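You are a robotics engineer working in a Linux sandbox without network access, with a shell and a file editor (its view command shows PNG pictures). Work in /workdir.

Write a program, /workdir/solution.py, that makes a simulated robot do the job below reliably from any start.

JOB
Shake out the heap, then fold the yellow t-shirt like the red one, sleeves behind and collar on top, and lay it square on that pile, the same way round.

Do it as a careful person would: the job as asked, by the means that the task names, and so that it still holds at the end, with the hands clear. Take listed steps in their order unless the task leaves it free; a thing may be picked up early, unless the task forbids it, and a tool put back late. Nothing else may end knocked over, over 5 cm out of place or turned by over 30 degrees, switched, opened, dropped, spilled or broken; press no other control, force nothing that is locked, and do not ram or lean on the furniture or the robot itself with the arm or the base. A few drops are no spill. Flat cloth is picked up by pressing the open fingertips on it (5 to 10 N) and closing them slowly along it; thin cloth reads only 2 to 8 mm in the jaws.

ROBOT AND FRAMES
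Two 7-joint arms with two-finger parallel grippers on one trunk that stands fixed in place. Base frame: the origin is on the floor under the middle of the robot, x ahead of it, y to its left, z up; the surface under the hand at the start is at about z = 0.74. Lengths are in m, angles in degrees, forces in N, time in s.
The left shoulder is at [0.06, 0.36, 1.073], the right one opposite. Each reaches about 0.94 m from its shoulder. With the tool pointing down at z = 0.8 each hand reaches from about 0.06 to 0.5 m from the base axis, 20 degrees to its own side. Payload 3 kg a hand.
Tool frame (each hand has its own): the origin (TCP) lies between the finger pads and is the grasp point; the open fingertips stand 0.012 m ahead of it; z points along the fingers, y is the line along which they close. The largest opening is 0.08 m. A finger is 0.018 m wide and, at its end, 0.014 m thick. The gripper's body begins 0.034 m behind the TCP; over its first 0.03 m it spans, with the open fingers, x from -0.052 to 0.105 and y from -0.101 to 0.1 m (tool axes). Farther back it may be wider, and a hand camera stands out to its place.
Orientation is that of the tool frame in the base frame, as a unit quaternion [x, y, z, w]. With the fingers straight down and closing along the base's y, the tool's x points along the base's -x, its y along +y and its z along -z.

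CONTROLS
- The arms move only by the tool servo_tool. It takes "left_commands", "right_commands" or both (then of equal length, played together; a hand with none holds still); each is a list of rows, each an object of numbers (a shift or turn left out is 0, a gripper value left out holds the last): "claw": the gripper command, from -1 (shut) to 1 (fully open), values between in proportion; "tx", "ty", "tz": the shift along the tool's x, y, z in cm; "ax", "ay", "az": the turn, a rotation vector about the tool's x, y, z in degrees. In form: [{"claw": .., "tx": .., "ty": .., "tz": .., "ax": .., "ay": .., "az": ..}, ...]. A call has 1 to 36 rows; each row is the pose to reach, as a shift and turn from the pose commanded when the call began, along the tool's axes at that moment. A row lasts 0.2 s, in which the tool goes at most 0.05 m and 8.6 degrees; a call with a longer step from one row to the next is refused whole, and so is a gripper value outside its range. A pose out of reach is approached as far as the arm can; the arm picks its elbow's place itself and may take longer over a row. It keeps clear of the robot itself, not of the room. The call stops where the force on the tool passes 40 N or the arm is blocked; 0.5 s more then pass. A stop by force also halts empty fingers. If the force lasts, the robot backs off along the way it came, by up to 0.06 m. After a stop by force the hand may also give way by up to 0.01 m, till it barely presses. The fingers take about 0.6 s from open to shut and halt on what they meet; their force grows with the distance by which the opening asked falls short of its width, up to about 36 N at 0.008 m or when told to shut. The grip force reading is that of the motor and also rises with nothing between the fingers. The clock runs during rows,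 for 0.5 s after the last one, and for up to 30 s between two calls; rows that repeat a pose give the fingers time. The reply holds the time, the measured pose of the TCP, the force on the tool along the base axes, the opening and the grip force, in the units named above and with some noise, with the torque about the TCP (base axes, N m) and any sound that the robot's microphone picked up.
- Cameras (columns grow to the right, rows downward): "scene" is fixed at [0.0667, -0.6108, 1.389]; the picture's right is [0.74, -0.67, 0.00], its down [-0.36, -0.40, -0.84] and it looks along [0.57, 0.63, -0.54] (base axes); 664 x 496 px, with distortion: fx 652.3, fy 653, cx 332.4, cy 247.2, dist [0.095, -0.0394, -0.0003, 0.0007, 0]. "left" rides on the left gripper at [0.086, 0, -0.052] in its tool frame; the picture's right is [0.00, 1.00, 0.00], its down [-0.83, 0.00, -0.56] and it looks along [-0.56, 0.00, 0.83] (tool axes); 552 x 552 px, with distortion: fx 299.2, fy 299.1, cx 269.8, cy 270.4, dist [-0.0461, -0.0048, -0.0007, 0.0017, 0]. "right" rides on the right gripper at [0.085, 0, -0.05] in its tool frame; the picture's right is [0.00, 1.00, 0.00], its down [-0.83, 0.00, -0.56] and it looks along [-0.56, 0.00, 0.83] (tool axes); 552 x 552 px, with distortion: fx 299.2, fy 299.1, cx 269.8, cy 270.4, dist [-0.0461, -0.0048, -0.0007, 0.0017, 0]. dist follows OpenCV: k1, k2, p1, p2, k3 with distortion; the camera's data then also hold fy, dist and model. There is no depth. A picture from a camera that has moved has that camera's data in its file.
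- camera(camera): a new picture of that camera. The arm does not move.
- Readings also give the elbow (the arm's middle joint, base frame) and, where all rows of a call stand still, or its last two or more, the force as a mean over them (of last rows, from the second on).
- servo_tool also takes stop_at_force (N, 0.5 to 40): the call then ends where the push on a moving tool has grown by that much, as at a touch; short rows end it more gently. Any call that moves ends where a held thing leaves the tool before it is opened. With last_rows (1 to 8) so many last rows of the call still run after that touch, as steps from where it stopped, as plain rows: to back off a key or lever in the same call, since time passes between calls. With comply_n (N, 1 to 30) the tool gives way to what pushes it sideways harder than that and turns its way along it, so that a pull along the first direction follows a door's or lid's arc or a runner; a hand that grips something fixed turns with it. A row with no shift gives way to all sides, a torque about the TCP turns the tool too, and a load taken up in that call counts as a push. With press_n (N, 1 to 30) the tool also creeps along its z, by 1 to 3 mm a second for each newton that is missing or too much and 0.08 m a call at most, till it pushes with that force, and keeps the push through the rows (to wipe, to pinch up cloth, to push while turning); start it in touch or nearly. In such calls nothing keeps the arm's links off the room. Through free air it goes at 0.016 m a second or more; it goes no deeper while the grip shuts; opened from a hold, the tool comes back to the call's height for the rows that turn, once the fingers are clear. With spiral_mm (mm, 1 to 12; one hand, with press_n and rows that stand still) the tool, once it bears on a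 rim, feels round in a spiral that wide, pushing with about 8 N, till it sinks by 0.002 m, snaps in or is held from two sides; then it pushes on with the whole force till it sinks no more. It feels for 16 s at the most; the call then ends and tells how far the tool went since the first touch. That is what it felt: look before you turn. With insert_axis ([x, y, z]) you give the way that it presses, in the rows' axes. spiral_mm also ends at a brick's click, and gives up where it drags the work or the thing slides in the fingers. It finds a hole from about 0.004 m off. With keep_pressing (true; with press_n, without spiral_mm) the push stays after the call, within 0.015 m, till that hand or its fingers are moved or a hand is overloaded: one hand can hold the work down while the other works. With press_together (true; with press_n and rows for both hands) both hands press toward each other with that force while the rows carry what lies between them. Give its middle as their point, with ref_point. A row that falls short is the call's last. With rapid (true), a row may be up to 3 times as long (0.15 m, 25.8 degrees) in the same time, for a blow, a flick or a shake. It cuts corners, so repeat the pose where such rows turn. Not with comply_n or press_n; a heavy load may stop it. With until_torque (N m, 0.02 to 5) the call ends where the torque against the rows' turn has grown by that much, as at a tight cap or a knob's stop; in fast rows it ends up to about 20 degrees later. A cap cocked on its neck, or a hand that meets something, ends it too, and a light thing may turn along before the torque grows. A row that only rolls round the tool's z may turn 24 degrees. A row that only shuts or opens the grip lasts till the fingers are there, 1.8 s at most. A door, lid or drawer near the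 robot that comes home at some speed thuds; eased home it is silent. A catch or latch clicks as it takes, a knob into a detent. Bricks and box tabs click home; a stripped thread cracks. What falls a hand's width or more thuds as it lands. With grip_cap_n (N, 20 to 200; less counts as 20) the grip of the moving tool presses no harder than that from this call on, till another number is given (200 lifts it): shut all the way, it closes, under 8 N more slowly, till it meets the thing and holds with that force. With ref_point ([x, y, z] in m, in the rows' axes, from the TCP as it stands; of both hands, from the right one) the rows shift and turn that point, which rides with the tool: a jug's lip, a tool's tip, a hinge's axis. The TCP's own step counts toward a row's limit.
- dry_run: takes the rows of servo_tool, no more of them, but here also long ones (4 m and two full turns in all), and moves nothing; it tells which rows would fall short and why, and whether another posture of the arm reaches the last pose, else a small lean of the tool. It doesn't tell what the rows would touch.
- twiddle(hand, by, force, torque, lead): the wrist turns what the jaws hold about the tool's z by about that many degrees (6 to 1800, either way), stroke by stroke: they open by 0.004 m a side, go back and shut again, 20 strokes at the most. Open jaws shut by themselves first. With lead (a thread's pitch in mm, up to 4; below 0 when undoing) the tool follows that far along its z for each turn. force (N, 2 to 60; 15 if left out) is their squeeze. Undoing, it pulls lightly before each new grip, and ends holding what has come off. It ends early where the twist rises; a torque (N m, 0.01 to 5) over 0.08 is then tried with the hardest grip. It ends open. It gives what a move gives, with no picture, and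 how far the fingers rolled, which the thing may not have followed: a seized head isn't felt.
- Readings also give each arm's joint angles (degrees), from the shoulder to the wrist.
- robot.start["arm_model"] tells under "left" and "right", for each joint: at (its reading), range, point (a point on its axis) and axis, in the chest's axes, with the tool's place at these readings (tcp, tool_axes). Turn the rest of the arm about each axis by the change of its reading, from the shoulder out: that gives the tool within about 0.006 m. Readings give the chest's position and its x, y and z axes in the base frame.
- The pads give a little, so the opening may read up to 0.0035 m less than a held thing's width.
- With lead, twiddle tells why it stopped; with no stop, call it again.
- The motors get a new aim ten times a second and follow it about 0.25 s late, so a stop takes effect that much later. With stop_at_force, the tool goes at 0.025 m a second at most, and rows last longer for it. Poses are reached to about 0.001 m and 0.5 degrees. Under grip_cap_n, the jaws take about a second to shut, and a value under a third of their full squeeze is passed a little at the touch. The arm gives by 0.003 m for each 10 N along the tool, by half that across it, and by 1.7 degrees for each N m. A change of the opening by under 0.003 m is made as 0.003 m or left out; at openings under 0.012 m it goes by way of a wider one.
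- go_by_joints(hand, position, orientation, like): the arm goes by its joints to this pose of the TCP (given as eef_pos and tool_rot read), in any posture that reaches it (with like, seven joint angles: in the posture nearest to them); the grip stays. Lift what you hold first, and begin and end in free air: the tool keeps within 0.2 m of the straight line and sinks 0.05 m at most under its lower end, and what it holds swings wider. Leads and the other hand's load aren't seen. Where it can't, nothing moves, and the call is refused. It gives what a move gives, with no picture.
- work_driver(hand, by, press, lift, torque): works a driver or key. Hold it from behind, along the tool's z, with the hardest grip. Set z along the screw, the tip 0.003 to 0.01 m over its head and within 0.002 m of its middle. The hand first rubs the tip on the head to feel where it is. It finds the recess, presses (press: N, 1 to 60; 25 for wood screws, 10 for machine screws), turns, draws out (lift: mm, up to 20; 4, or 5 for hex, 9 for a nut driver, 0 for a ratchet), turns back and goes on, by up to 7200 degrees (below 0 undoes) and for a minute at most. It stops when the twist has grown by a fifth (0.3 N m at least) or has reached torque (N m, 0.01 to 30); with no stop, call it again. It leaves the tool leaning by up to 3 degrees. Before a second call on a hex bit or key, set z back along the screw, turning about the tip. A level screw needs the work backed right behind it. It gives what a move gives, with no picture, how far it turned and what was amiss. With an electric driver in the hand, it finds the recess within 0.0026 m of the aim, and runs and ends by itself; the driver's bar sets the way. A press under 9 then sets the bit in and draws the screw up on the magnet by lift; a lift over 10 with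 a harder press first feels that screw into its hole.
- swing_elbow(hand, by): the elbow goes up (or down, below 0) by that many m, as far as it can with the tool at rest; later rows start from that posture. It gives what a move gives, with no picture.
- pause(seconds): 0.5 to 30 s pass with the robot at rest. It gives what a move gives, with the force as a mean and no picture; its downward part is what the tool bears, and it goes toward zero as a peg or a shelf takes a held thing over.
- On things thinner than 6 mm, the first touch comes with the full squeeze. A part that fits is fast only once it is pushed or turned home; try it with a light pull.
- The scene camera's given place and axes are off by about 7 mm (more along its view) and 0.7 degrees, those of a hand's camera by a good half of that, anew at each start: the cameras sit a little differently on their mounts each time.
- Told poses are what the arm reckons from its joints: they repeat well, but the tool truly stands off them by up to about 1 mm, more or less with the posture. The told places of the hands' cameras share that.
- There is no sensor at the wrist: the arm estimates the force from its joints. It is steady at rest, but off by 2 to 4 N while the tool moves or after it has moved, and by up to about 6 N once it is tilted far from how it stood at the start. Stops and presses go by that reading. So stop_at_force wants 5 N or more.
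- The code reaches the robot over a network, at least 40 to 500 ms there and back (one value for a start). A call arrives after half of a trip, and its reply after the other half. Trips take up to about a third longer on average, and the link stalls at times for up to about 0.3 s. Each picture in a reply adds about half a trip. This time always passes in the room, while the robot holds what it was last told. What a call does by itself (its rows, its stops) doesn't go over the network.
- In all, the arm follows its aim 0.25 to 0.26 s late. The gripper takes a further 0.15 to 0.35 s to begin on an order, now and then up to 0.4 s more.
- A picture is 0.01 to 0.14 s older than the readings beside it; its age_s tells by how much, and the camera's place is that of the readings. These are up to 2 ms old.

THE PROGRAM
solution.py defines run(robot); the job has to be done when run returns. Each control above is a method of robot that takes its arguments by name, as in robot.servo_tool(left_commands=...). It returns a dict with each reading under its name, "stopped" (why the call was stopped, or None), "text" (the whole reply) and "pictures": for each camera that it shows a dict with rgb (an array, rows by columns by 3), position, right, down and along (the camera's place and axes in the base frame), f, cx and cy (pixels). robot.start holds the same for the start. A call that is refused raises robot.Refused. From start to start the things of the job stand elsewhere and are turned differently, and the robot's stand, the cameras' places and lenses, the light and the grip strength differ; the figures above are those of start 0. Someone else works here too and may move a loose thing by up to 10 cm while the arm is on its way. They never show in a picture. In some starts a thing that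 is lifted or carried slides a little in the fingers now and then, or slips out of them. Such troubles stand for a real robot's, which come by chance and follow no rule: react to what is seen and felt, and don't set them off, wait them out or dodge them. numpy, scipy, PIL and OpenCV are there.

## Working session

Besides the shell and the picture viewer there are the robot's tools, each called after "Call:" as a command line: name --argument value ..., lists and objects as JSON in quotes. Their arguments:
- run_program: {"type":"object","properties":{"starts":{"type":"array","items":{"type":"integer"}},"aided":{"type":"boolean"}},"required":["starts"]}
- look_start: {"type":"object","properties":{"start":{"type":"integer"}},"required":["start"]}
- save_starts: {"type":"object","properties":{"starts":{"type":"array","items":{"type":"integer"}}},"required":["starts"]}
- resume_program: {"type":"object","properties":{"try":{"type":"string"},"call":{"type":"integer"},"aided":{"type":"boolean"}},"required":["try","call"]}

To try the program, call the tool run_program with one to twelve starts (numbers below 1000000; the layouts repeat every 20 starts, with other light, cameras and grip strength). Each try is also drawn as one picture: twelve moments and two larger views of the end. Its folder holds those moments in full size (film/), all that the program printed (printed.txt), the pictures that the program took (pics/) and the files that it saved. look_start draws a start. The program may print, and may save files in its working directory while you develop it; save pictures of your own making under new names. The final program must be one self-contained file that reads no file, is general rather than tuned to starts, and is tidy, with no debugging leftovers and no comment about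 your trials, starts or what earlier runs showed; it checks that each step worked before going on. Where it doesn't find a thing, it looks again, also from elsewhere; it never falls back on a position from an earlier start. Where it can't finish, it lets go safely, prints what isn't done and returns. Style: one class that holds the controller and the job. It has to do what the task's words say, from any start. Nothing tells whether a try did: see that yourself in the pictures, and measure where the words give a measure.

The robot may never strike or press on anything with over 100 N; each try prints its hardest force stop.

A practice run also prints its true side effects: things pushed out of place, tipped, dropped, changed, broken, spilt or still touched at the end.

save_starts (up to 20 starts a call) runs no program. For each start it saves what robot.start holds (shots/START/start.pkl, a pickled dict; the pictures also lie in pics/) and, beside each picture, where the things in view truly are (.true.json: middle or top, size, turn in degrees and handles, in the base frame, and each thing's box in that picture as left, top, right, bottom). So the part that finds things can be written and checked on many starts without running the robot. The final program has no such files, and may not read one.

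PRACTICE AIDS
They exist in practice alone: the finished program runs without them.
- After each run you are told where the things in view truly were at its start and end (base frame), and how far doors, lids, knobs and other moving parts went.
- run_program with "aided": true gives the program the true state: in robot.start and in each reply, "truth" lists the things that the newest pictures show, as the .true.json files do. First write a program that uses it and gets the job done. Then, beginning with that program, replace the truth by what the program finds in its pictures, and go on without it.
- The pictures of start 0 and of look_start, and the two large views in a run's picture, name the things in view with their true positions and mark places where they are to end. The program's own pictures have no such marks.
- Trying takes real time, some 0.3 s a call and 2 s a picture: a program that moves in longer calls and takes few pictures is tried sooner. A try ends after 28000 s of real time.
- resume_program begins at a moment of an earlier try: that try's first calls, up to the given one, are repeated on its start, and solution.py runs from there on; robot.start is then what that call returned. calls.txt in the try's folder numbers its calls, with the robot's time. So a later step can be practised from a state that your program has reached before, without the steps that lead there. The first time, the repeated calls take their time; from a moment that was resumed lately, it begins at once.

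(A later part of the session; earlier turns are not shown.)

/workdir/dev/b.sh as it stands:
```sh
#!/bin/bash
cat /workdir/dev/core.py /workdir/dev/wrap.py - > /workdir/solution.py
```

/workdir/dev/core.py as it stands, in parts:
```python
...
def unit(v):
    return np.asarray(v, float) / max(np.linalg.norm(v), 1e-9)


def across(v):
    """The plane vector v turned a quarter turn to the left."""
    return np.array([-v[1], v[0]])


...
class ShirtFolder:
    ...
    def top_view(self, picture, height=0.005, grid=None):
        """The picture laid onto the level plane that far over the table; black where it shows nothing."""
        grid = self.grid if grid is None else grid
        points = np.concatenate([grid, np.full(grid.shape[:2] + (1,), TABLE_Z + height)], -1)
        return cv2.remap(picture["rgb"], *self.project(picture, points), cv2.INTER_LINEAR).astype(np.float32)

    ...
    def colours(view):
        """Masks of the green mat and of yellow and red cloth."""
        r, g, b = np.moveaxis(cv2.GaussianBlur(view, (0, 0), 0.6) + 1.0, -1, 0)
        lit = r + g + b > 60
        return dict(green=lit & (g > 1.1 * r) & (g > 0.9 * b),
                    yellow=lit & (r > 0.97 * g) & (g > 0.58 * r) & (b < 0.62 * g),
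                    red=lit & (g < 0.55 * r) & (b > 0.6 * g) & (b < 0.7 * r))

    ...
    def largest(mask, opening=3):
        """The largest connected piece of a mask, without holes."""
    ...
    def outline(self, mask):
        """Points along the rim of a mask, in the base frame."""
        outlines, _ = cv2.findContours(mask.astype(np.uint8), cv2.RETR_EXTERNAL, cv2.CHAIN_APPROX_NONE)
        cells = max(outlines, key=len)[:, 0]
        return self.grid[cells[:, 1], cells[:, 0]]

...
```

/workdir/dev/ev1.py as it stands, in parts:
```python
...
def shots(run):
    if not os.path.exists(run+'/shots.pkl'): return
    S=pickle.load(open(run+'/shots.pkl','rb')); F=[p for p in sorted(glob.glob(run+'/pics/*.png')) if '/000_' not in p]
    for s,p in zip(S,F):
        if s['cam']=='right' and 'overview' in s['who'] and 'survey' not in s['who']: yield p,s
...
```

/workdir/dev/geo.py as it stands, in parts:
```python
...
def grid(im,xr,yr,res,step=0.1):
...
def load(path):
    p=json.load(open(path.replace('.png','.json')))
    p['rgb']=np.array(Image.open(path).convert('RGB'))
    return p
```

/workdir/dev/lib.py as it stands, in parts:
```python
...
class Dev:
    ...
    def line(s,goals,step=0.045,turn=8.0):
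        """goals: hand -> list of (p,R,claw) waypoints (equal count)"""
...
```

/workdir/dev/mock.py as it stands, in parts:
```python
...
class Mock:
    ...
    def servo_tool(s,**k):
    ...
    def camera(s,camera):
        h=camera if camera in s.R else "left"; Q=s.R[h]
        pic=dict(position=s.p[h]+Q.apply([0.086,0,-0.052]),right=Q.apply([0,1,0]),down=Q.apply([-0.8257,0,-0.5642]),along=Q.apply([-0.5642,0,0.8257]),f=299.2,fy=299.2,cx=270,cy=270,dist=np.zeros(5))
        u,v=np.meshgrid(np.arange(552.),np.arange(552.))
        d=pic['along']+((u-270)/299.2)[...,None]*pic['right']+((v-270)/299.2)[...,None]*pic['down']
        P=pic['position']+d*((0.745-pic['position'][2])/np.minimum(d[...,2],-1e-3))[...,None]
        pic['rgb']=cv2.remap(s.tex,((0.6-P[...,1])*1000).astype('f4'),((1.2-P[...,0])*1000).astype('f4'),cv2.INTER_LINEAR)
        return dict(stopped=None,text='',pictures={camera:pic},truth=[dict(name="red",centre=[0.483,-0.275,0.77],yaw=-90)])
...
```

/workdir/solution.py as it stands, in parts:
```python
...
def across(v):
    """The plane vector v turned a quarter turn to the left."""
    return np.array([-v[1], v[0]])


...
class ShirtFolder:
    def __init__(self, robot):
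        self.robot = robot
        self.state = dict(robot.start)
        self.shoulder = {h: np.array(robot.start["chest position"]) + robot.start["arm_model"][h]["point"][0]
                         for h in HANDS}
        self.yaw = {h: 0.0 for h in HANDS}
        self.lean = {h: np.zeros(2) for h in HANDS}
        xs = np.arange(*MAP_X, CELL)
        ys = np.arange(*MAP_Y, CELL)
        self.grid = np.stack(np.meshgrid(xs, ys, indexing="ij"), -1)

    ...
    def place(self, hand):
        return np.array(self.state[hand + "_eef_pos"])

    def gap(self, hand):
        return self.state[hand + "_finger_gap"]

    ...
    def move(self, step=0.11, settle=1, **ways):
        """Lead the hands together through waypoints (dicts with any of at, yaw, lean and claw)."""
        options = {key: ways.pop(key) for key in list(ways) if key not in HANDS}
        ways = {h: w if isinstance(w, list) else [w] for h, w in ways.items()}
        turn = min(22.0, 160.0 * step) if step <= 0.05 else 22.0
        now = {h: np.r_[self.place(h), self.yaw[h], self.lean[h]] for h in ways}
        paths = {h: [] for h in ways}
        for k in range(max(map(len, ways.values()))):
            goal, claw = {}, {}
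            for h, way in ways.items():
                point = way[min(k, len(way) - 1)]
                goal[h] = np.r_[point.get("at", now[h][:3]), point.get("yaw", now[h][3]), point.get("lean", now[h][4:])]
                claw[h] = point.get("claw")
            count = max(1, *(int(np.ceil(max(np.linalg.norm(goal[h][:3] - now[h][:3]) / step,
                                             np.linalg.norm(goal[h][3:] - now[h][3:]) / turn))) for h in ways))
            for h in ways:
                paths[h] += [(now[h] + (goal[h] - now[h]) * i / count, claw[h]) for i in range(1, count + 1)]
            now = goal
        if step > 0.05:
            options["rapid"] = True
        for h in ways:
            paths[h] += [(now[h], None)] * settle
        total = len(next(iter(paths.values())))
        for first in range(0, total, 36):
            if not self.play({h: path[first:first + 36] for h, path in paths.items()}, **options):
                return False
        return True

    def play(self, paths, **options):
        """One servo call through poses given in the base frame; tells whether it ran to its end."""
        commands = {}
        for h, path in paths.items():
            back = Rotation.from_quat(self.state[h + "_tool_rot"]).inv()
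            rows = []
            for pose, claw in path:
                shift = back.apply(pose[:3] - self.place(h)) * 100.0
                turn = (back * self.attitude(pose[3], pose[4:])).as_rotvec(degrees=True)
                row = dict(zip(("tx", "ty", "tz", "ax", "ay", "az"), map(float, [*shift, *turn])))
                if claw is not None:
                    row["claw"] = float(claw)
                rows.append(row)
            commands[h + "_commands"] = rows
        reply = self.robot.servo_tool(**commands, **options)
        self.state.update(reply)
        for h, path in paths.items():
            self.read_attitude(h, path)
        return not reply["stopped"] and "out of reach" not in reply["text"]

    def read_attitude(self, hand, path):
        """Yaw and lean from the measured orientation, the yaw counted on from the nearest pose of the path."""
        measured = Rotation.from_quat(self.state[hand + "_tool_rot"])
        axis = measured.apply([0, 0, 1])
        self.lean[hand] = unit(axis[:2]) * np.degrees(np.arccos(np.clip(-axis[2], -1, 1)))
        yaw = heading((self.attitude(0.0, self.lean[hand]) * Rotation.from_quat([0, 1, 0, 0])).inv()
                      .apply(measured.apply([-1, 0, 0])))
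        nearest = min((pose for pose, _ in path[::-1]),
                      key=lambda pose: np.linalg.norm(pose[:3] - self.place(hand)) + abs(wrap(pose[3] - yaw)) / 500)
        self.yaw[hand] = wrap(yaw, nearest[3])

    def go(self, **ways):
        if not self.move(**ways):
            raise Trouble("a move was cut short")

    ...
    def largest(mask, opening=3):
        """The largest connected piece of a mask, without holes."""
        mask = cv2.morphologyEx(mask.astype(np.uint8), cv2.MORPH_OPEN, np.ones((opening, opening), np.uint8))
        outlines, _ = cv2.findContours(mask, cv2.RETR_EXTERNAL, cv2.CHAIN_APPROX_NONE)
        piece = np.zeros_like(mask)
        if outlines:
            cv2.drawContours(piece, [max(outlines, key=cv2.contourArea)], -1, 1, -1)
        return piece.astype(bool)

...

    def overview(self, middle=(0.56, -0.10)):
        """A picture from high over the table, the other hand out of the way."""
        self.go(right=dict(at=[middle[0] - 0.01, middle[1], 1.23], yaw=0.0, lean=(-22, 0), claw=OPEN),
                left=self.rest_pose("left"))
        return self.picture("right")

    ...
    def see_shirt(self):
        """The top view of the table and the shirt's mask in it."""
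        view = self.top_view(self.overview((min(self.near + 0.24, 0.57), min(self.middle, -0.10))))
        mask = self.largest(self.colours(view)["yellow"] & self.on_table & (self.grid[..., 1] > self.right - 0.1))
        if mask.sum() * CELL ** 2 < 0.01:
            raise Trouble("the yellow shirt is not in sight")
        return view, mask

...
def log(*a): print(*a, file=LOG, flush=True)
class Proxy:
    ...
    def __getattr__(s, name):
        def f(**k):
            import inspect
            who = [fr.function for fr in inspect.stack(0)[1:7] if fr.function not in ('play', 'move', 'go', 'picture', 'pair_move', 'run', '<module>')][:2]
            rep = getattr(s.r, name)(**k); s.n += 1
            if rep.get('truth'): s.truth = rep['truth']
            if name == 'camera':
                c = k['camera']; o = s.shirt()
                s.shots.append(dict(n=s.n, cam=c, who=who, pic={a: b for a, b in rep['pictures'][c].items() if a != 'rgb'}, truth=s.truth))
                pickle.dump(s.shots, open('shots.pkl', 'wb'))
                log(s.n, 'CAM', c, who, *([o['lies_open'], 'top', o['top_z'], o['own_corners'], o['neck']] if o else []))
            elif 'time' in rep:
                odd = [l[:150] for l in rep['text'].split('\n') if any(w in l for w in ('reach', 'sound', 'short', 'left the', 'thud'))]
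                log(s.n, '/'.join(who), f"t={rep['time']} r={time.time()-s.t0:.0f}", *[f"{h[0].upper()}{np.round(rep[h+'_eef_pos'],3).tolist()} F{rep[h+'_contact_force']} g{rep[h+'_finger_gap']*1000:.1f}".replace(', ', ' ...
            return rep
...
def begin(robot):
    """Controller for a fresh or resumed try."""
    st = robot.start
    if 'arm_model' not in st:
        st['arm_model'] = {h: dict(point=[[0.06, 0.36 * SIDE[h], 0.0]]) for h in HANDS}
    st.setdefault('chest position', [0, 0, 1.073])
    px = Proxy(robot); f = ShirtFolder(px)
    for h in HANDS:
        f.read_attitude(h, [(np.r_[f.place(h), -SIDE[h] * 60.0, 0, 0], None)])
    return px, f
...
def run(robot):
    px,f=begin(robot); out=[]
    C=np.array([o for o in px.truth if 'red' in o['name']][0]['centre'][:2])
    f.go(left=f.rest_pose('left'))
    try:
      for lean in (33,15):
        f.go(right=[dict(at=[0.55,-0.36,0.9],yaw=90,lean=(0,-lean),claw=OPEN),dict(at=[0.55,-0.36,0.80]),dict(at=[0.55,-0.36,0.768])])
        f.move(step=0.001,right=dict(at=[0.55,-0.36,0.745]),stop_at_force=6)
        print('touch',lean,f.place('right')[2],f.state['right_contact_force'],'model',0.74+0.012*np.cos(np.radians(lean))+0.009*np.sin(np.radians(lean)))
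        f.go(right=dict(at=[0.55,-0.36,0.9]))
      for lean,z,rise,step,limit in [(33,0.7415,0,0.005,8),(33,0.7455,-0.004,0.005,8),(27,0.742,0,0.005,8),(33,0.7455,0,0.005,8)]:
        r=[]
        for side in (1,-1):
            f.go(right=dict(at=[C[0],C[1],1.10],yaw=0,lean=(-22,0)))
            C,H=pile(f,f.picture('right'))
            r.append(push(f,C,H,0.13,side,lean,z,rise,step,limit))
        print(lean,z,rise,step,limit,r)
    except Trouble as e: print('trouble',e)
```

View /workdir/pics/m.png

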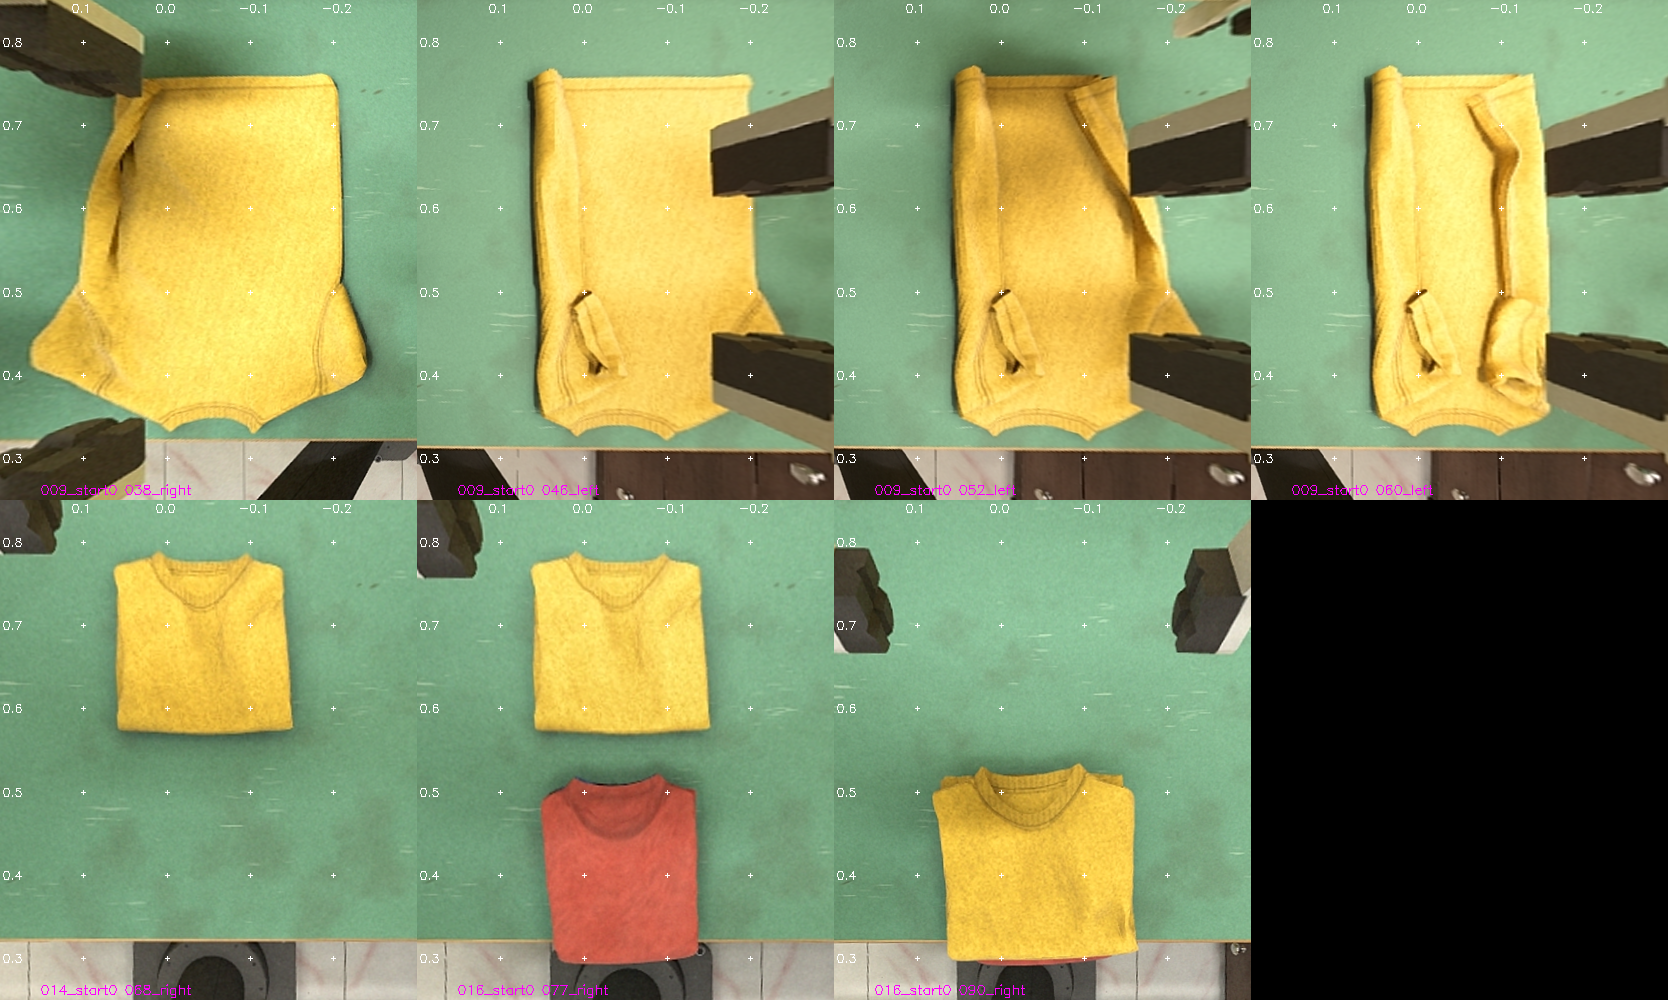

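```bash
cd /workdir; sed -n '/^def run/,$p' runs/007_start0/solution.py; cat > dev/ev2.py <<'EOF'
import sys,glob,pickle,os; sys.path.insert(0,'/workdir/dev')
import numpy as np, cv2, geo
exec(open('/workdir/dev/core.py').read())
class R: start=pickle.load(open('/workdir/shots/0/start.pkl','rb'))
f=ShirtFolder(R)
def seam(pic,line,depths,height=0.005):
    t=np.gradient(line,axis=0); n=np.c_[-t[:,1],t[:,0]]/(np.linalg.norm(t,axis=1)[:,None]+1e-9)
    d=np.arange(depths[0]-0.004,depths[1]+0.0045,0.001)
    L=np.log(f.top_view(pic,height,line[:,None]+n[:,None]*d[None,:,None])[...,1]+5)
    parts=np.array([p.mean(0) for p in np.array_split(L,7)])
    dip=np.minimum(parts[:,:-8],parts[:,8:])-parts[:,4:-4]
    return float(np.median(dip.max(1)))
for p,ax in [('007_start0/pics/029',1),('007_start17/pics/029',1),('007_start7/pics/030',1),('007_start19/pics/030',1),('007_start4/pics/054',1),('007_start1/pics/036',-1),('007_start17/pics/041',-1),('014_start0/pics/068',-1)]:
    pic=geo.load('runs/'+p+'_right.png'); x=f.grid[...,0]
    mask=f.largest(f.colours(f.top_view(pic))['yellow']&(x<0.82)&(x>0.27)&(f.grid[...,1]<0.25))
    rim=f.outline(mask); c=f.grid[mask].mean(0); U=np.array([ax,0.]); V=across(U)
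    u,v=(rim-c)@U,(rim-c)@V
    tips=[rim[np.argmin(np.where((s*v>0.015)&(s*v<0.1),u,9))] for s in (1,-1)]
    N=np.mean(tips,0); V=unit(tips[0]-tips[1]); U=-across(V)
    th=np.radians(np.linspace(-55,55,70))
    sc={d:seam(pic,N+np.outer(0.06*np.sin(th),V)+np.outer(d-0.065*(1-np.cos(th)),U),(-0.004,0.004)) for d in np.arange(0.04,0.1,0.005)}
    print(p,np.linalg.norm(tips[0]-tips[1]).round(3),' '.join(f'{k*1000:.0f}:{v*100:.1f}' for k,v in sc.items()))
EOF
python3 dev/ev2.py
```

```text
def run(robot):
    px=Proxy(robot); f=ShirtFolder(px); f.survey(); log('table',f.near,f.far,f.left,f.right)
    held=None; hist=[]
    try:
      for it in range(4):
        view,mask=f.see_shirt(); cs=f.corners(mask); o=px.shirt(); area=mask.sum()*CELL**2
        hist.append((round(area,3),o and o['lies_open']))
        if o and o['lies_open']>0.92: break
        pair=None; outward=it%2==1
        if o:
            H=np.array(o['own_corners'])[:2,:2]
            c=[min(cs,key=lambda q:np.linalg.norm(q[0]-h)) for h in H]
            if np.linalg.norm(H[0]-H[1])>0.27 and all(np.linalg.norm(q[0]-h)<0.025 for q,h in zip(c,H)): pair=c; hist.append('hem')
        if pair is None and held is None:
            pair=max(((p,q) for p in cs for q in cs),key=lambda w:np.linalg.norm(w[0][0]-w[1][0])+0.05*(w[0][2]+w[1][2]))
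        elif pair is None:
            x=held[0][0]
            c=max(cs,key=lambda q:abs(q[0][0]-x)+0.06*q[2])
            ends=[min(cs,key=lambda q:np.linalg.norm(q[0]-h)) for h in held]
            pair=(c,max(ends,key=lambda q:np.linalg.norm(q[0]-c[0])))
        a,b=[p+0.018*u for p,u,s in pair]; log('pair',a.round(3),b.round(3))
        held=f.spread(a,b,outward)
      else:
        view,mask=f.see_shirt(); hist.append((round(mask.sum()*CELL**2,3),px.shirt() and px.shirt()['lies_open']))
    except Trouble as e: print('trouble',e)
    print(hist)
007_start0/pics/029 0.096 40:1.1 45:0.9 50:0.8 55:0.8 60:1.0 65:1.3 70:1.4 75:0.9 80:0.6 85:0.3 90:1.6 95:1.7
007_start17/pics/029 0.096 40:-0.5 45:0.5 50:-0.2 55:0.9 60:1.0 65:0.7 70:0.5 75:0.5 80:0.5 85:0.7 90:1.0 95:1.0
007_start7/pics/030 0.102 40:0.9 45:-0.7 50:-1.6 55:1.7 60:2.1 65:1.1 70:11.1 75:9.7 80:4.7 85:-1.0 90:0.8 95:1.0
007_start19/pics/030 0.088 40:0.2 45:-0.2 50:-0.2 55:1.0 60:1.9 65:2.3 70:9.1 75:5.9 80:4.3 85:-0.7 90:1.0 95:1.2
007_start4/pics/054 0.108 40:0.7 45:1.0 50:1.0 55:1.4 60:9.3 65:10.7 70:-0.0 75:-0.2 80:0.5 85:1.0 90:0.6 95:1.0
007_start1/pics/036 0.091 40:2.0 45:1.2 50:2.2 55:3.3 60:8.7 65:4.3 70:0.4 75:0.3 80:0.9 85:0.5 90:0.3 95:0.8
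007_start17/pics/041 0.1 40:0.7 45:0.4 50:1.0 55:5.7 60:8.0 65:6.3 70:-1.3 75:-0.1 80:0.1 85:0.4 90:0.7 95:0.4
014_start0/pics/068 0.104 40:1.4 45:0.5 50:2.3 55:0.7 60:5.0 65:5.6 70:-0.4 75:0.5 80:0.1 85:1.1 90:0.9 95:0.9
```

```bash
cd /workdir; cp dev/core.py dev/core0.py; sed -i "s#dev/core.py#dev/core0.py#" dev/ev1.py dev/ev2.py; python3 - <<'EOF'
import json,glob
for s in range(20):
    T={}
    for f in glob.glob(f'shots/{s}/pics/*.true.json'):
        d=json.load(open(f))
        for o in (d if isinstance(d,list) else d.get('things',d.get('objects',[]))): T[o['name']]=o
    if s==0: print(T)
    print(s,[(n[:9],[round(c,2) for c in o['centre'][:2]],round(o.get('yaw',0))) for n,o in T.items() if 'tub' in n or 'red' in n])
EOF
```

```text
{'yellow t-shirt': {'name': 'yellow t-shirt', 'centre': [0.53, -0.13, 0.772], 'corners': [[0.429, -0.079, 0.743], [0.578, -0.248, 0.748], [0.628, -0.174, 0.742], [0.459, -0.031, 0.744]], 'top_z': 0.851, 'own_corners': [[0.451, -0.135, 0.741], [0.523, -0.126, 0.741], [0.58, -0.229, 0.741], [0.475, -0.054, 0.741]], 'lies_open': 0.2, 'neck': [0.614, -0.152, 0.745], 'box': [30, 110, 192, 286]}, 'folded red t-shirt': {'name': 'folded red t-shirt', 'centre': [0.483, -0.464, 0.771], 'size': [0.189, 0.229, 0.021], 'yaw': -95.0, 'tilt': 0, 'foot_top_z': [0.761, 0.782]}, 'folded blue t-shirt': {'name': 'folded blue t-shirt', 'centre': [0.493, -0.466, 0.75], 'size': [0.189, 0.229, 0.021], 'yaw': -98.0, 'tilt': 0, 'foot_top_z': [0.738, 0.762]}, 'green washing tub': {'name': 'green washing tub', 'centre': [0.77, -0.53, 0.782], 'size': [0.3, 0.224, 0.085], 'yaw': -93.0, 'tilt': 0, 'foot_top_z': [0.74, 0.825], 'box': [-38, 291, 38, 423]}}
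0 [('folded re', [0.48, -0.46], -95), ('green was', [0.77, -0.53], -93)]
1 [('folded re', [0.47, -0.52], -76), ('green was', [0.76, -0.49], -90)]
2 [('folded re', [0.44, -0.42], -76), ('green was', [0.73, -0.49], -89)]
3 [('folded re', [0.42, -0.56], -100), ('green was', [0.73, -0.56], -89)]
4 [('folded re', [0.47, -0.56], -87), ('green was', [0.78, -0.59], -93)]
5 [('folded re', [0.43, -0.58], -68)]
6 [('folded re', [0.42, -0.45], -87), ('green was', [0.72, -0.53], -86)]
7 [('folded re', [0.47, -0.56], -98)]
8 [('folded re', [0.41, -0.6], -79), ('green was', [0.72, -0.56], -89)]
9 [('folded re', [0.42, -0.57], -82), ('green was', [0.72, -0.54], -92)]
10 [('folded re', [0.43, -0.51], -79), ('green was', [0.71, -0.48], -89)]
11 [('folded re', [0.43, -0.58], -76)]
12 [('folded re', [0.45, -0.47], -93), ('green was', [0.73, -0.51], -88)]
13 [('folded re', [0.46, -0.47], -96)]
14 [('folded re', [0.41, -0.57], -99), ('green was', [0.72, -0.53], -89)]
15 [('folded re', [0.45, -0.63], -89)]
16 [('folded re', [0.45, -0.53], -89), ('green was', [0.78, -0.56], -89)]
17 [('folded re', [0.52, -0.47], -91)]
18 [('folded re', [0.42, -0.56], -87), ('green was', [0.72, -0.53], -90)]
19 [('folded re', [0.48, -0.62], -74)]
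```

```bash
cd /workdir; cat > dev/core.py <<'EOF'
"""Shake out a heaped yellow t-shirt, fold it and lay it square on the pile of folded ones."""
import cv2
import numpy as np
from scipy.interpolate import CubicHermiteSpline
from scipy.ndimage import gaussian_filter1d
from scipy.spatial.transform import Rotation

HANDS = ("left", "right")
SIDE = {"left": 1.0, "right": -1.0}
OPEN, SHUT = 1.0, -1.0
TABLE_Z = 0.74
PILE_HEIGHT = 0.042
PACKET_HEIGHT = 0.022
CELL = 0.002                    # m per cell of the top-down map
MAP_X, MAP_Y = (0.12, 1.04), (-0.90, 0.50)


def norm(v):
    return float(np.linalg.norm(v))


def unit(v):
    return np.asarray(v, float) / max(norm(v), 1e-9)


def across(v):
    """The plane vector v turned a quarter turn to the left."""
    return np.array([-v[1], v[0]])


def heading(v):
    return float(np.degrees(np.arctan2(v[1], v[0])))


def direction(degrees):
    return np.array([np.cos(np.radians(degrees)), np.sin(np.radians(degrees))])


def wrap(degrees, about=0.0, period=360.0):
    return (degrees - about + period / 2) % period - period / 2 + about


class ShirtFolder:
    """Controller and job. A step that fails raises RuntimeError; heights count from the table."""

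    def __init__(self, robot):
        self.robot = robot
        self.state = dict(robot.start)
        chest = np.array(robot.start["chest position"])
        self.shoulder = {h: chest + robot.start["arm_model"][h]["point"][0] for h in HANDS}
        self.yaw = {h: 0.0 for h in HANDS}
        self.lean = {h: np.zeros(2) for h in HANDS}
        self.grid = np.stack(np.meshgrid(np.arange(*MAP_X, CELL), np.arange(*MAP_Y, CELL), indexing="ij"), -1)
        self.near = self.far = self.middle = self.on_table = None
        self.pile = self.home = self.pile_size = None       # the pile's and its home's (centre, heading)
        self.stacked = False

    # ------------------------------------------------------------------ motion

    @staticmethod
    def attitude(yaw, lean):
        """Fingers down, turned by yaw about the vertical, their tips then leant along a plane vector (degrees)."""
        return (Rotation.from_rotvec([lean[1], -lean[0], 0.0], degrees=True)
                * Rotation.from_euler("z", yaw, degrees=True) * Rotation.from_quat([0, 1, 0, 0]))

    @staticmethod
    def claw(opening):
        return opening / 0.04 - 1.0

    @staticmethod
    def over(point, height):
        return np.array([point[0], point[1], TABLE_Z + height])

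    def place(self, hand):
        return np.array(self.state[hand + "_eef_pos"])

    def holds(self, hand):
        return 0.0012 < self.state[hand + "_finger_gap"] < 0.02

    def lean_to_reach(self, hand, point, lean=(0.0, 0.0), most=40):
        """The lean nearest to the wished one that keeps the wrist within the arm's range, or None."""
        out = unit(point[:2] - self.shoulder[hand][:2])
        for extra in sorted(range(-most, most + 1), key=abs):
            trial = np.asarray(lean) + extra * out
            cos, sin = direction(norm(trial))
            axis = np.r_[unit(trial) * sin, -cos]
            arm = point - 0.207 * axis - self.shoulder[hand]
            if 0.235 < np.hypot(arm @ axis, norm(arm - (arm @ axis) * axis) - 0.088) < 0.705:
                return trial
        return None

    @staticmethod
    def between(start, goal, step):
        """Evenly spaced poses after start up to goal; both hold x, y, z, yaw and lean for each hand."""
        turn = 160.0 * step if step < 0.05 else 22.0
        rows = max(max(norm(change[:3]) / step, norm(change[3:]) / turn) for change in goal - start)
        count = max(1, int(np.ceil(rows - 1e-6)))
        return [start + (goal - start) * i / count for i in range(1, count + 1)]

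    def move(self, ways, step=0.11, settle=1, **options):
        """Lead the hands together through waypoints (dicts with any of at, yaw, lean and claw)."""
        hands = list(ways)
        wish = last = np.array([np.r_[self.place(h), self.yaw[h], self.lean[h]] for h in hands])
        rows = []
        for k in range(max(map(len, ways.values()))):
            points = [way[min(k, len(way) - 1)] for way in ways.values()]
            goal = np.array([np.r_[point.get("at", old[:3]), point.get("yaw", old[3]), point.get("lean", old[4:])]
                             for point, old in zip(points, wish)])
            for poses in self.between(wish, goal, step):
                for hand, pose in zip(hands, poses):
                    lean = self.lean_to_reach(hand, pose[:3], pose[4:])
                    if lean is not None:
                        pose[4:] = lean
                rows += [(part, [point.get("claw") for point in points]) for part in self.between(last, poses, step)]
                last = poses
            wish = goal
        rows += rows[-1:] * settle
        if step >= 0.05:
            options["rapid"] = True
        return all(self.play(hands, rows[first:first + 36], options) for first in range(0, len(rows), 36))

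    def go(self, ways, **options):
        if not self.move(ways, **options):
            raise RuntimeError("a move was cut short")

    def play(self, hands, rows, options):
        """One servo call through poses given in the base frame; tells whether it ran to its end."""
        commands = {}
        for i, hand in enumerate(hands):
            back = Rotation.from_quat(self.state[hand + "_tool_rot"]).inv()
            commands[hand + "_commands"] = []
            for poses, claws in rows:
                shift = back.apply(poses[i, :3] - self.place(hand)) * 100.0
                turn = (back * self.attitude(poses[i, 3], poses[i, 4:])).as_rotvec(degrees=True)
                row = dict(zip(("tx", "ty", "tz", "ax", "ay", "az"), map(float, [*shift, *turn])))
                if claws[i] is not None:
                    row["claw"] = float(claws[i])
                commands[hand + "_commands"].append(row)
        reply = self.robot.servo_tool(**commands, **options)
        self.state.update(reply)
        for i, hand in enumerate(hands):
            self.read_attitude(hand, [poses[i] for poses, _ in rows])
        return not reply["stopped"] and "out of reach" not in reply["text"]

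    def read_attitude(self, hand, path):
        """Yaw and lean from the measured orientation, the yaw counted on from the nearest pose of the path."""
        measured = Rotation.from_quat(self.state[hand + "_tool_rot"])
        axis = measured.apply([0, 0, 1])
        self.lean[hand] = unit(axis[:2]) * np.degrees(np.arccos(np.clip(-axis[2], -1, 1)))
        yaw = heading((measured.inv() * self.attitude(0.0, self.lean[hand])).apply([1, 0, 0]))
        nearest = min(path[::-1], key=lambda pose: norm(pose[:3] - self.place(hand)) + abs(wrap(pose[3] - yaw)) / 500)
        self.yaw[hand] = wrap(yaw, nearest[3])

    @staticmethod
    def rest(hand):
        return dict(at=[0.40, SIDE[hand] * 0.44, 1.10], yaw=-SIDE[hand] * 45.0, lean=(0, 0), claw=OPEN)

    # -------------------------------------------------------------- perception

    def picture(self, camera):
        return self.robot.camera(camera=camera)["pictures"][camera]

    def look(self, point, height):
        """A picture of the right hand's camera from over a point, with the left hand out of the way."""
        rise = self.place("right")
        rise[2] = max(rise[2], TABLE_Z + 0.2)
        self.go({"left": [self.rest("left")],
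                 "right": [dict(at=rise), dict(at=self.over(point, height), yaw=0.0, lean=(-15, 0), claw=OPEN)]})
        return self.picture("right")

    def overview(self, shift=(0.0, 0.0)):
        return self.look(np.array([min(self.near + 0.24, 0.57), self.middle - 0.04]) + shift, 0.49)

    def top_view(self, picture, height, grid=None):
        """The picture laid onto a level plane; black where it shows nothing."""
        grid = self.grid if grid is None else grid
        offset = np.concatenate([grid, np.full(grid.shape[:2] + (1,), TABLE_Z + height)], -1) - picture["position"]
        depth = np.maximum(offset @ picture["along"], 1e-3)
        x, y = offset @ picture["right"] / depth, offset @ picture["down"] / depth
        k1, k2, p1, p2, k3 = picture.get("dist", np.zeros(5))
        r2 = np.minimum(x * x + y * y, 3.0)
        radial = 1 + r2 * (k1 + r2 * (k2 + r2 * k3))
        column = picture["f"] * (x * radial + 2 * p1 * x * y + p2 * (r2 + 2 * x * x)) + picture["cx"]
        row = picture.get("fy", picture["f"]) * (y * radial + p1 * (r2 + 2 * y * y) + 2 * p2 * x * y) + picture["cy"]
        view = cv2.remap(picture["rgb"], column.astype(np.float32), row.astype(np.float32), cv2.INTER_LINEAR)
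        return view.astype(np.float32)

    def colours(self, picture, height):
        """Top-down masks of the green mat and of yellow and red cloth."""
        r, g, b = np.moveaxis(cv2.GaussianBlur(self.top_view(picture, height), (0, 0), 0.6) + 1.0, -1, 0)
        lit = r + g + b > 60
        return dict(green=lit & (g > 1.1 * r) & (g > 0.9 * b),
                    yellow=lit & (r > 0.97 * g) & (g > 0.58 * r) & (b < 0.62 * g),
                    red=lit & (g < 0.55 * r) & (b > 0.6 * g) & (b < 0.7 * r))

    @staticmethod
    def largest(mask, opening=3):
        """The largest connected piece of a mask, without holes."""
        mask = cv2.morphologyEx(mask.astype(np.uint8), cv2.MORPH_OPEN, np.ones((opening, opening), np.uint8))
        outlines, _ = cv2.findContours(mask, cv2.RETR_EXTERNAL, cv2.CHAIN_APPROX_NONE)
        piece = np.zeros_like(mask)
        if outlines:
            cv2.drawContours(piece, [max(outlines, key=cv2.contourArea)], -1, 1, -1)
        return piece.astype(bool)

    def outline(self, mask):
        """Points along the rim of a mask, running with the mask on their left."""
        outlines, _ = cv2.findContours(mask.astype(np.uint8), cv2.RETR_EXTERNAL, cv2.CHAIN_APPROX_NONE)
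        cells = max(outlines, key=len)[:, 0]
        rim = self.grid[cells[:, 1], cells[:, 0]]
        return rim if cv2.contourArea(rim.astype(np.float32), True) > 0 else rim[::-1]

    def sides(self, mask, origin, axis, stations):
        """The right and left limits of a mask at these distances along an axis."""
        offset = self.grid[mask] - origin
        slices = [(offset @ across(axis))[np.abs(offset @ axis - station) < 0.003] for station in stations]
        return np.array([(part.min(), part.max()) if len(part) else (0.0, 0.0) for part in slices])

    def oblong(self, mask):
        """Centre, heading, length and the widths along it of a roughly rectangular mask that lies along x."""
        points = self.grid[mask]
        centre, _, angle = cv2.minAreaRect(points.astype(np.float32))
        centre, angle = np.array(centre), wrap(angle, 0.0, 90.0)
        for _ in range(2):
            axis = direction(angle)
            along = (points - centre) @ axis
            stations = np.linspace(along.min() + 0.04, along.max() - 0.04, 15)
            limits = self.sides(mask, centre, axis, stations)
            slope, offset = np.polyfit(stations, limits.mean(1), 1)
            centre = centre + offset * across(axis) + (along.min() + along.max()) / 2 * axis
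            angle += np.degrees(np.arctan(slope))
        return dict(centre=centre, heading=angle, length=float(np.ptp(along)), widths=limits[:, 1] - limits[:, 0])

    def seam(self, picture, line, depths, height):
        """The contrast of a dark seam that runs beside a line, between two distances to its left."""
        along = np.gradient(line, axis=0)
        normal = across(along.T).T / (np.linalg.norm(along, axis=1, keepdims=True) + 1e-9)
        depth = np.arange(depths[0] - 0.004, depths[1] + 0.0045, 0.001)
        shade = np.log(self.top_view(picture, height, line[:, None] + normal[:, None] * depth[:, None])[..., 1] + 5)
        parts = np.array([part.mean(0) for part in np.array_split(shade, 7)])
        return float(np.median((np.minimum(parts[:, :-8], parts[:, 8:]) - parts[:, 4:-4]).max(1)))

    def survey(self):
        """Find the table's edges and the place to work at."""
        x, y = self.grid[..., 0], self.grid[..., 1]
        for point in ((0.52, -0.10), (0.46, -0.05), (0.56, -0.25)):
            mat = self.largest(self.colours(self.look(point, 0.49), 0.0)["green"], 5)
            if mat.sum() * CELL ** 2 > 0.15:
                break
        else:
            raise RuntimeError("the table is not in sight")
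        centre = np.median(self.grid[mat], axis=0)
        columns = np.abs(y[0] - centre[1] - 0.05) < 0.12
        rows = np.abs(x[:, 0] - centre[0] + 0.05) < 0.12
        self.near = float(np.median(np.where(mat, x, np.inf).min(0)[columns]))
        self.far = float(np.median(np.where(mat, x, -np.inf).max(0)[columns]))
        left = float(np.median(np.where(mat, y, -np.inf).max(1)[rows]))
        self.middle = min(left - 0.235, 0.0)
        self.on_table = (x > self.near - 0.07) & (x < self.far - 0.01) & (y < left + 0.03)
        return self.near, self.far, left

    def shirt_mask(self, picture, height):
        return self.largest(self.colours(picture, height)["yellow"] & self.on_table, 4)

    def see_shirt(self, height=0.005):
        """A picture of the work place and the shirt's mask in it."""
        for shift in ((0.0, 0.0), (-0.05, 0.08), (0.0, -0.3)):
            picture = self.overview(shift)
            mask = self.shirt_mask(picture, height)
            if mask.sum() * CELL ** 2 > 0.012:
                return picture, mask
        raise RuntimeError("the yellow shirt is not in sight")

    def pile_top(self):
        """The colour and the height of what lies uppermost on the pile."""
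        return ("yellow", PILE_HEIGHT + PACKET_HEIGHT) if self.stacked else ("red", PILE_HEIGHT)

    def see_pile(self):
        """Measure the pile from straight above; gives the picture and the mask of its top."""
        colour, height = self.pile_top()
        elsewhere = [(self.near + 0.17, self.middle - y) for y in (0.45, 0.1, 0.65)]
        point = self.pile[0] if self.pile else elsewhere.pop(0)
        for _ in range(6):
            picture = self.look(point, 0.36)
            mask = self.largest(self.colours(picture, height)[colour] & self.on_table, 5)
            if mask.sum() * CELL ** 2 > 0.005:
                top = self.oblong(mask)
                if norm(top["centre"] - point) < 0.09 and top["length"] > 0.17:
                    self.pile = (top["centre"], top["heading"])
                    self.pile_size = self.pile_size or (top["length"], float(np.median(top["widths"])))
                    return picture, mask
                point = top["centre"]
            elif elsewhere:
                point = elsewhere.pop(0)
        raise RuntimeError("the pile is not in sight")

    def agreement(self, hand, mask, colour, height, point, radius):
        """How much of what the hand's camera now shows round a point is as the mask has it."""
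        masks = self.colours(self.picture(hand), height)
        seen = (np.linalg.norm(self.grid - point, axis=-1) < radius) & (masks[colour] | masks["green"])
        return float((masks[colour] == mask)[seen].mean()) if seen.sum() > 100 else 1.0

    def corners(self, mask):
        """Convex corners of the outline, each with its place, its way inward and its sharpness from 0 to 1."""
        rim = self.outline(mask)
        arms = [np.roll(rim, shift, 0) - rim for shift in (12, -12)]
        inward = sum(arm / (np.linalg.norm(arm, axis=1, keepdims=True) + 1e-9) for arm in arms) / 2
        convex = (across(arms[1].T).T * arms[0]).sum(1) > 0
        sharp = np.linalg.norm(inward, axis=1) * convex
        found = []
        for i in np.argsort(-sharp):
            if sharp[i] > 0.25 and all(norm(rim[i] - other["at"]) > 0.03 for other in found):
                found.append(dict(at=rim[i], inward=unit(inward[i]), sharp=float(sharp[i]), index=i))
        return found or [dict(at=rim[0], inward=unit(rim.mean(0) - rim[0]), sharp=0.0, index=0)]

    def find_hem(self, picture, mask, corners):
        """The two corners between which a straight edge with the hem's stitching runs, or None."""
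        rim = self.outline(mask)
        best, hem = 0.05, None
        for a in corners:
            for b in corners:
                edge = np.roll(rim, -a["index"], 0)[:(b["index"] - a["index"]) % len(rim) + 1]
                chord = b["at"] - a["at"]
                if 0.25 < norm(chord) < 0.36 and np.abs((edge - a["at"]) @ across(unit(chord))).max() < 0.03:
                    line = gaussian_filter1d(edge, 4, axis=0, mode="nearest")[10:-10]
                    score = self.seam(picture, line, (0.008, 0.023), 0.005) * min(a["sharp"], b["sharp"], 0.6) / 0.6
                    if score > best:
                        best, hem = score, [a, b]
        return hem

    def neck_points(self, mask, origin, axis):
        """The two ends of the collar, which stand out at the end of the mask that the axis points away from."""
        rim = self.outline(mask)
        along, aside = (rim - origin) @ axis, (rim - origin) @ across(axis)
        return [rim[np.argmin(np.where(np.abs(aside - 0.05 * side) < 0.035, along, np.inf))] for side in (1, -1)]

    def flat_shirt(self, mask):
        """Neck, axis and length of a shirt that lies flat in the work place with its collar near, or None."""
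        points = self.grid[mask]
        body = points[np.abs(points[:, 0] - points[:, 0].max() + 0.07) < 0.03].mean(0)
        neck = np.array([points[:, 0].min(), points[points[:, 0] < points[:, 0].min() + 0.06, 1].mean()])
        neck = np.mean(self.neck_points(mask, neck, unit(body - neck)), axis=0)
        axis = unit(body - neck)
        length = float(np.percentile((points - neck) @ axis, 99.5))
        body = self.sides(mask, neck, axis, np.linspace(0.22, length - 0.03, 6)) * [-1, 1]
        sleeves = self.sides(mask, neck, axis, np.linspace(0.09, 0.16, 4)) * [-1, 1]
        collar = self.sides(mask, neck, axis, [0.012]) * [-1, 1]
        flat = (0.405 < length < 0.46 and np.abs(body - 0.158).max() < 0.017 and collar.max() < 0.11
                and sleeves.min() > 0.145 and sleeves.max() < 0.27)
        placed = abs(heading(axis)) < 8 and abs(neck[1] - self.middle) < 0.05 and -0.012 < neck[0] - self.near < 0.045
        return dict(neck=neck, axis=axis, length=length) if flat and placed else None

    def neckline(self, picture, neck, axis, height):
        """The contrast of the deep front neckline below a collar; the axis points down the shirt."""
        cos, sin = direction(np.linspace(-55, 55, 70))
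        arc = neck + np.outer(0.06 * sin, across(axis)) - np.outer(0.065 * (1 - cos), axis)
        return max(self.seam(picture, arc + depth * axis + aside * across(axis), (-0.004, 0.004), height)
                   for depth in np.arange(0.056, 0.081, 0.004) for aside in (-0.005, 0.0, 0.005))

    # ---------------------------------------------------------------- gripping

    def pinch(self, grips, mask, opening, thickness=0.005):
        """Press the open fingertips on the cloth and shut them; tells whether all hands hold it.

        A grip has at, yaw, lean and draw, the way that the jaws' middle goes while they shut.
        """
        claw = self.claw(opening)
        centre = np.mean([grip["at"] for grip in grips.values()], axis=0)
        ways = {h: [self.rest(h)] for h in HANDS}
        for hand, grip in grips.items():
            apart = 0.05 * unit(grip["at"] - centre)
            ways[hand] = [dict(at=self.over(grip["at"] + apart, 0.18), yaw=grip["yaw"], lean=grip["lean"], claw=claw),
                          dict(at=self.over(grip["at"], thickness + 0.07)),
                          dict(at=self.over(grip["at"], thickness + 0.025))]
        self.go(ways)
        hand = next(iter(grips))
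        if self.agreement(hand, mask, "yellow", thickness, grips[hand]["at"], 0.045) < 0.7:
            self.go({h: [dict(at=self.place(h) + [0, 0, 0.1])] for h in grips})
            return False
        commands = {}
        for hand, grip in grips.items():
            draw = Rotation.from_quat(self.state[hand + "_tool_rot"]).inv().apply([*grip["draw"], 0.0]) * 100.0
            commands[hand + "_commands"] = [dict(claw=claw)] * 7 + [
                dict(claw=claw + (SHUT - claw) * min(1.0, (i + 1) / 5), az=0.3 * (-1) ** i,
                     tx=draw[0] * min(1.0, i / 5) + 0.03 * (-1) ** i, ty=draw[1] * min(1.0, i / 5)) for i in range(8)]
        self.state.update(self.robot.servo_tool(**commands, press_n=8))
        if all(self.holds(h) for h in grips):
            return True
        self.let_go(grips)
        return False

    @staticmethod
    def edge_grip(edge, inward, inset, opening, yaw, lean=(0.0, 0.0)):
        """A grip whose inner finger stays put while the outer one sweeps the cloth's edge up to it."""
        return dict(at=edge + inward * (inset - opening / 2), yaw=yaw, lean=lean, draw=inward * (opening / 2 - 0.002))

    def let_go(self, hands, wipe=(0.0, 0.0), opening=0.034):
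        """Open the fingers, stroke the cloth's edge down along the plane vector wipe, and rise."""
        ways = {}
        for hand in hands:
            start = self.place(hand)
            ways[hand] = []
            for share, rise in ((0, 0.001), (0, 0.002), (0, 0.003), (0.5, 0.003), (1, 0.008), (1, 0.05), (1, 0.12)):
                at = start + np.r_[share * np.asarray(wipe), rise]
                at[0] = min(at[0], max(start[0], self.far - 0.105))
                ways[hand].append(dict(at=at, claw=self.claw(opening)))
        self.move(ways, step=0.048, settle=0)

    def put_down(self):
        """Lower whatever the fingers are shut on to the table, clear of its edges, and let it go."""
        hands = [h for h in HANDS if self.state[h + "_finger_gap"] < 0.02]
        if hands:
            ways = {}
            for hand in hands:
                x, y, z = self.place(hand)
                spot = (np.clip(x, self.near + 0.2, self.near + 0.4), np.clip(y, self.middle - 0.2, self.middle + 0.17))
                ways[hand] = [dict(at=[*spot, max(z, TABLE_Z + 0.15)]), dict(at=self.over(spot, 0.08), lean=(0, 0))]
            self.move(ways, step=0.048)
            self.let_go(hands)

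    # --------------------------------------------------------------- spreading

    def carry(self, hands, stations, span, **options):
        """Move the hands as the ends of a level line through stations: its middle, height and heading."""
        return self.move({h: [dict(at=self.over((x, y) + SIDE[h] * span / 2 * direction(line), height),
                                   yaw=line - 90.0 - SIDE[h] * 90.0, lean=(0, 0))
                              for x, y, height, line in stations] for h in hands}, **options)

    def pull_taut(self, station):
        """Part the hands till the cloth between them pulls; gives the span at which it just hangs straight."""
        for _ in range(4):
            at_limit = self.carry(HANDS, [station], 0.54, step=0.01, settle=0, stop_at_force=6)
            tension = (self.state["right_contact_force"][1] - self.state["left_contact_force"][1]) / 2
            if at_limit or tension > 2.0:
                break
        return norm(self.place("left") - self.place("right")) - 0.012

    def spread(self, points, mask, lay):
        """Take the cloth at a point for each hand, pull it taut, shake it and lay it down dragging.

        It is laid "inward", "outward" or, after a quarter turn, "sideways". Gives where the hands let go, or None.
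        """
        hands = list(points)
        chord = points["left"] - points["right"] if len(hands) == 2 else np.array([0.0, 0.3])
        line, span = wrap(heading(chord), 90.0), norm(chord)
        grips = {h: dict(at=points[h], yaw=line - 90.0 - SIDE[h] * 90.0, lean=(0, 0), draw=(0, 0)) for h in hands}
        if not self.pinch(grips, mask, 0.04):
            return None
        x, y = self.near + 0.2, self.middle
        start = np.mean([points[h] - SIDE[h] * chord / 2 for h in hands], axis=0)
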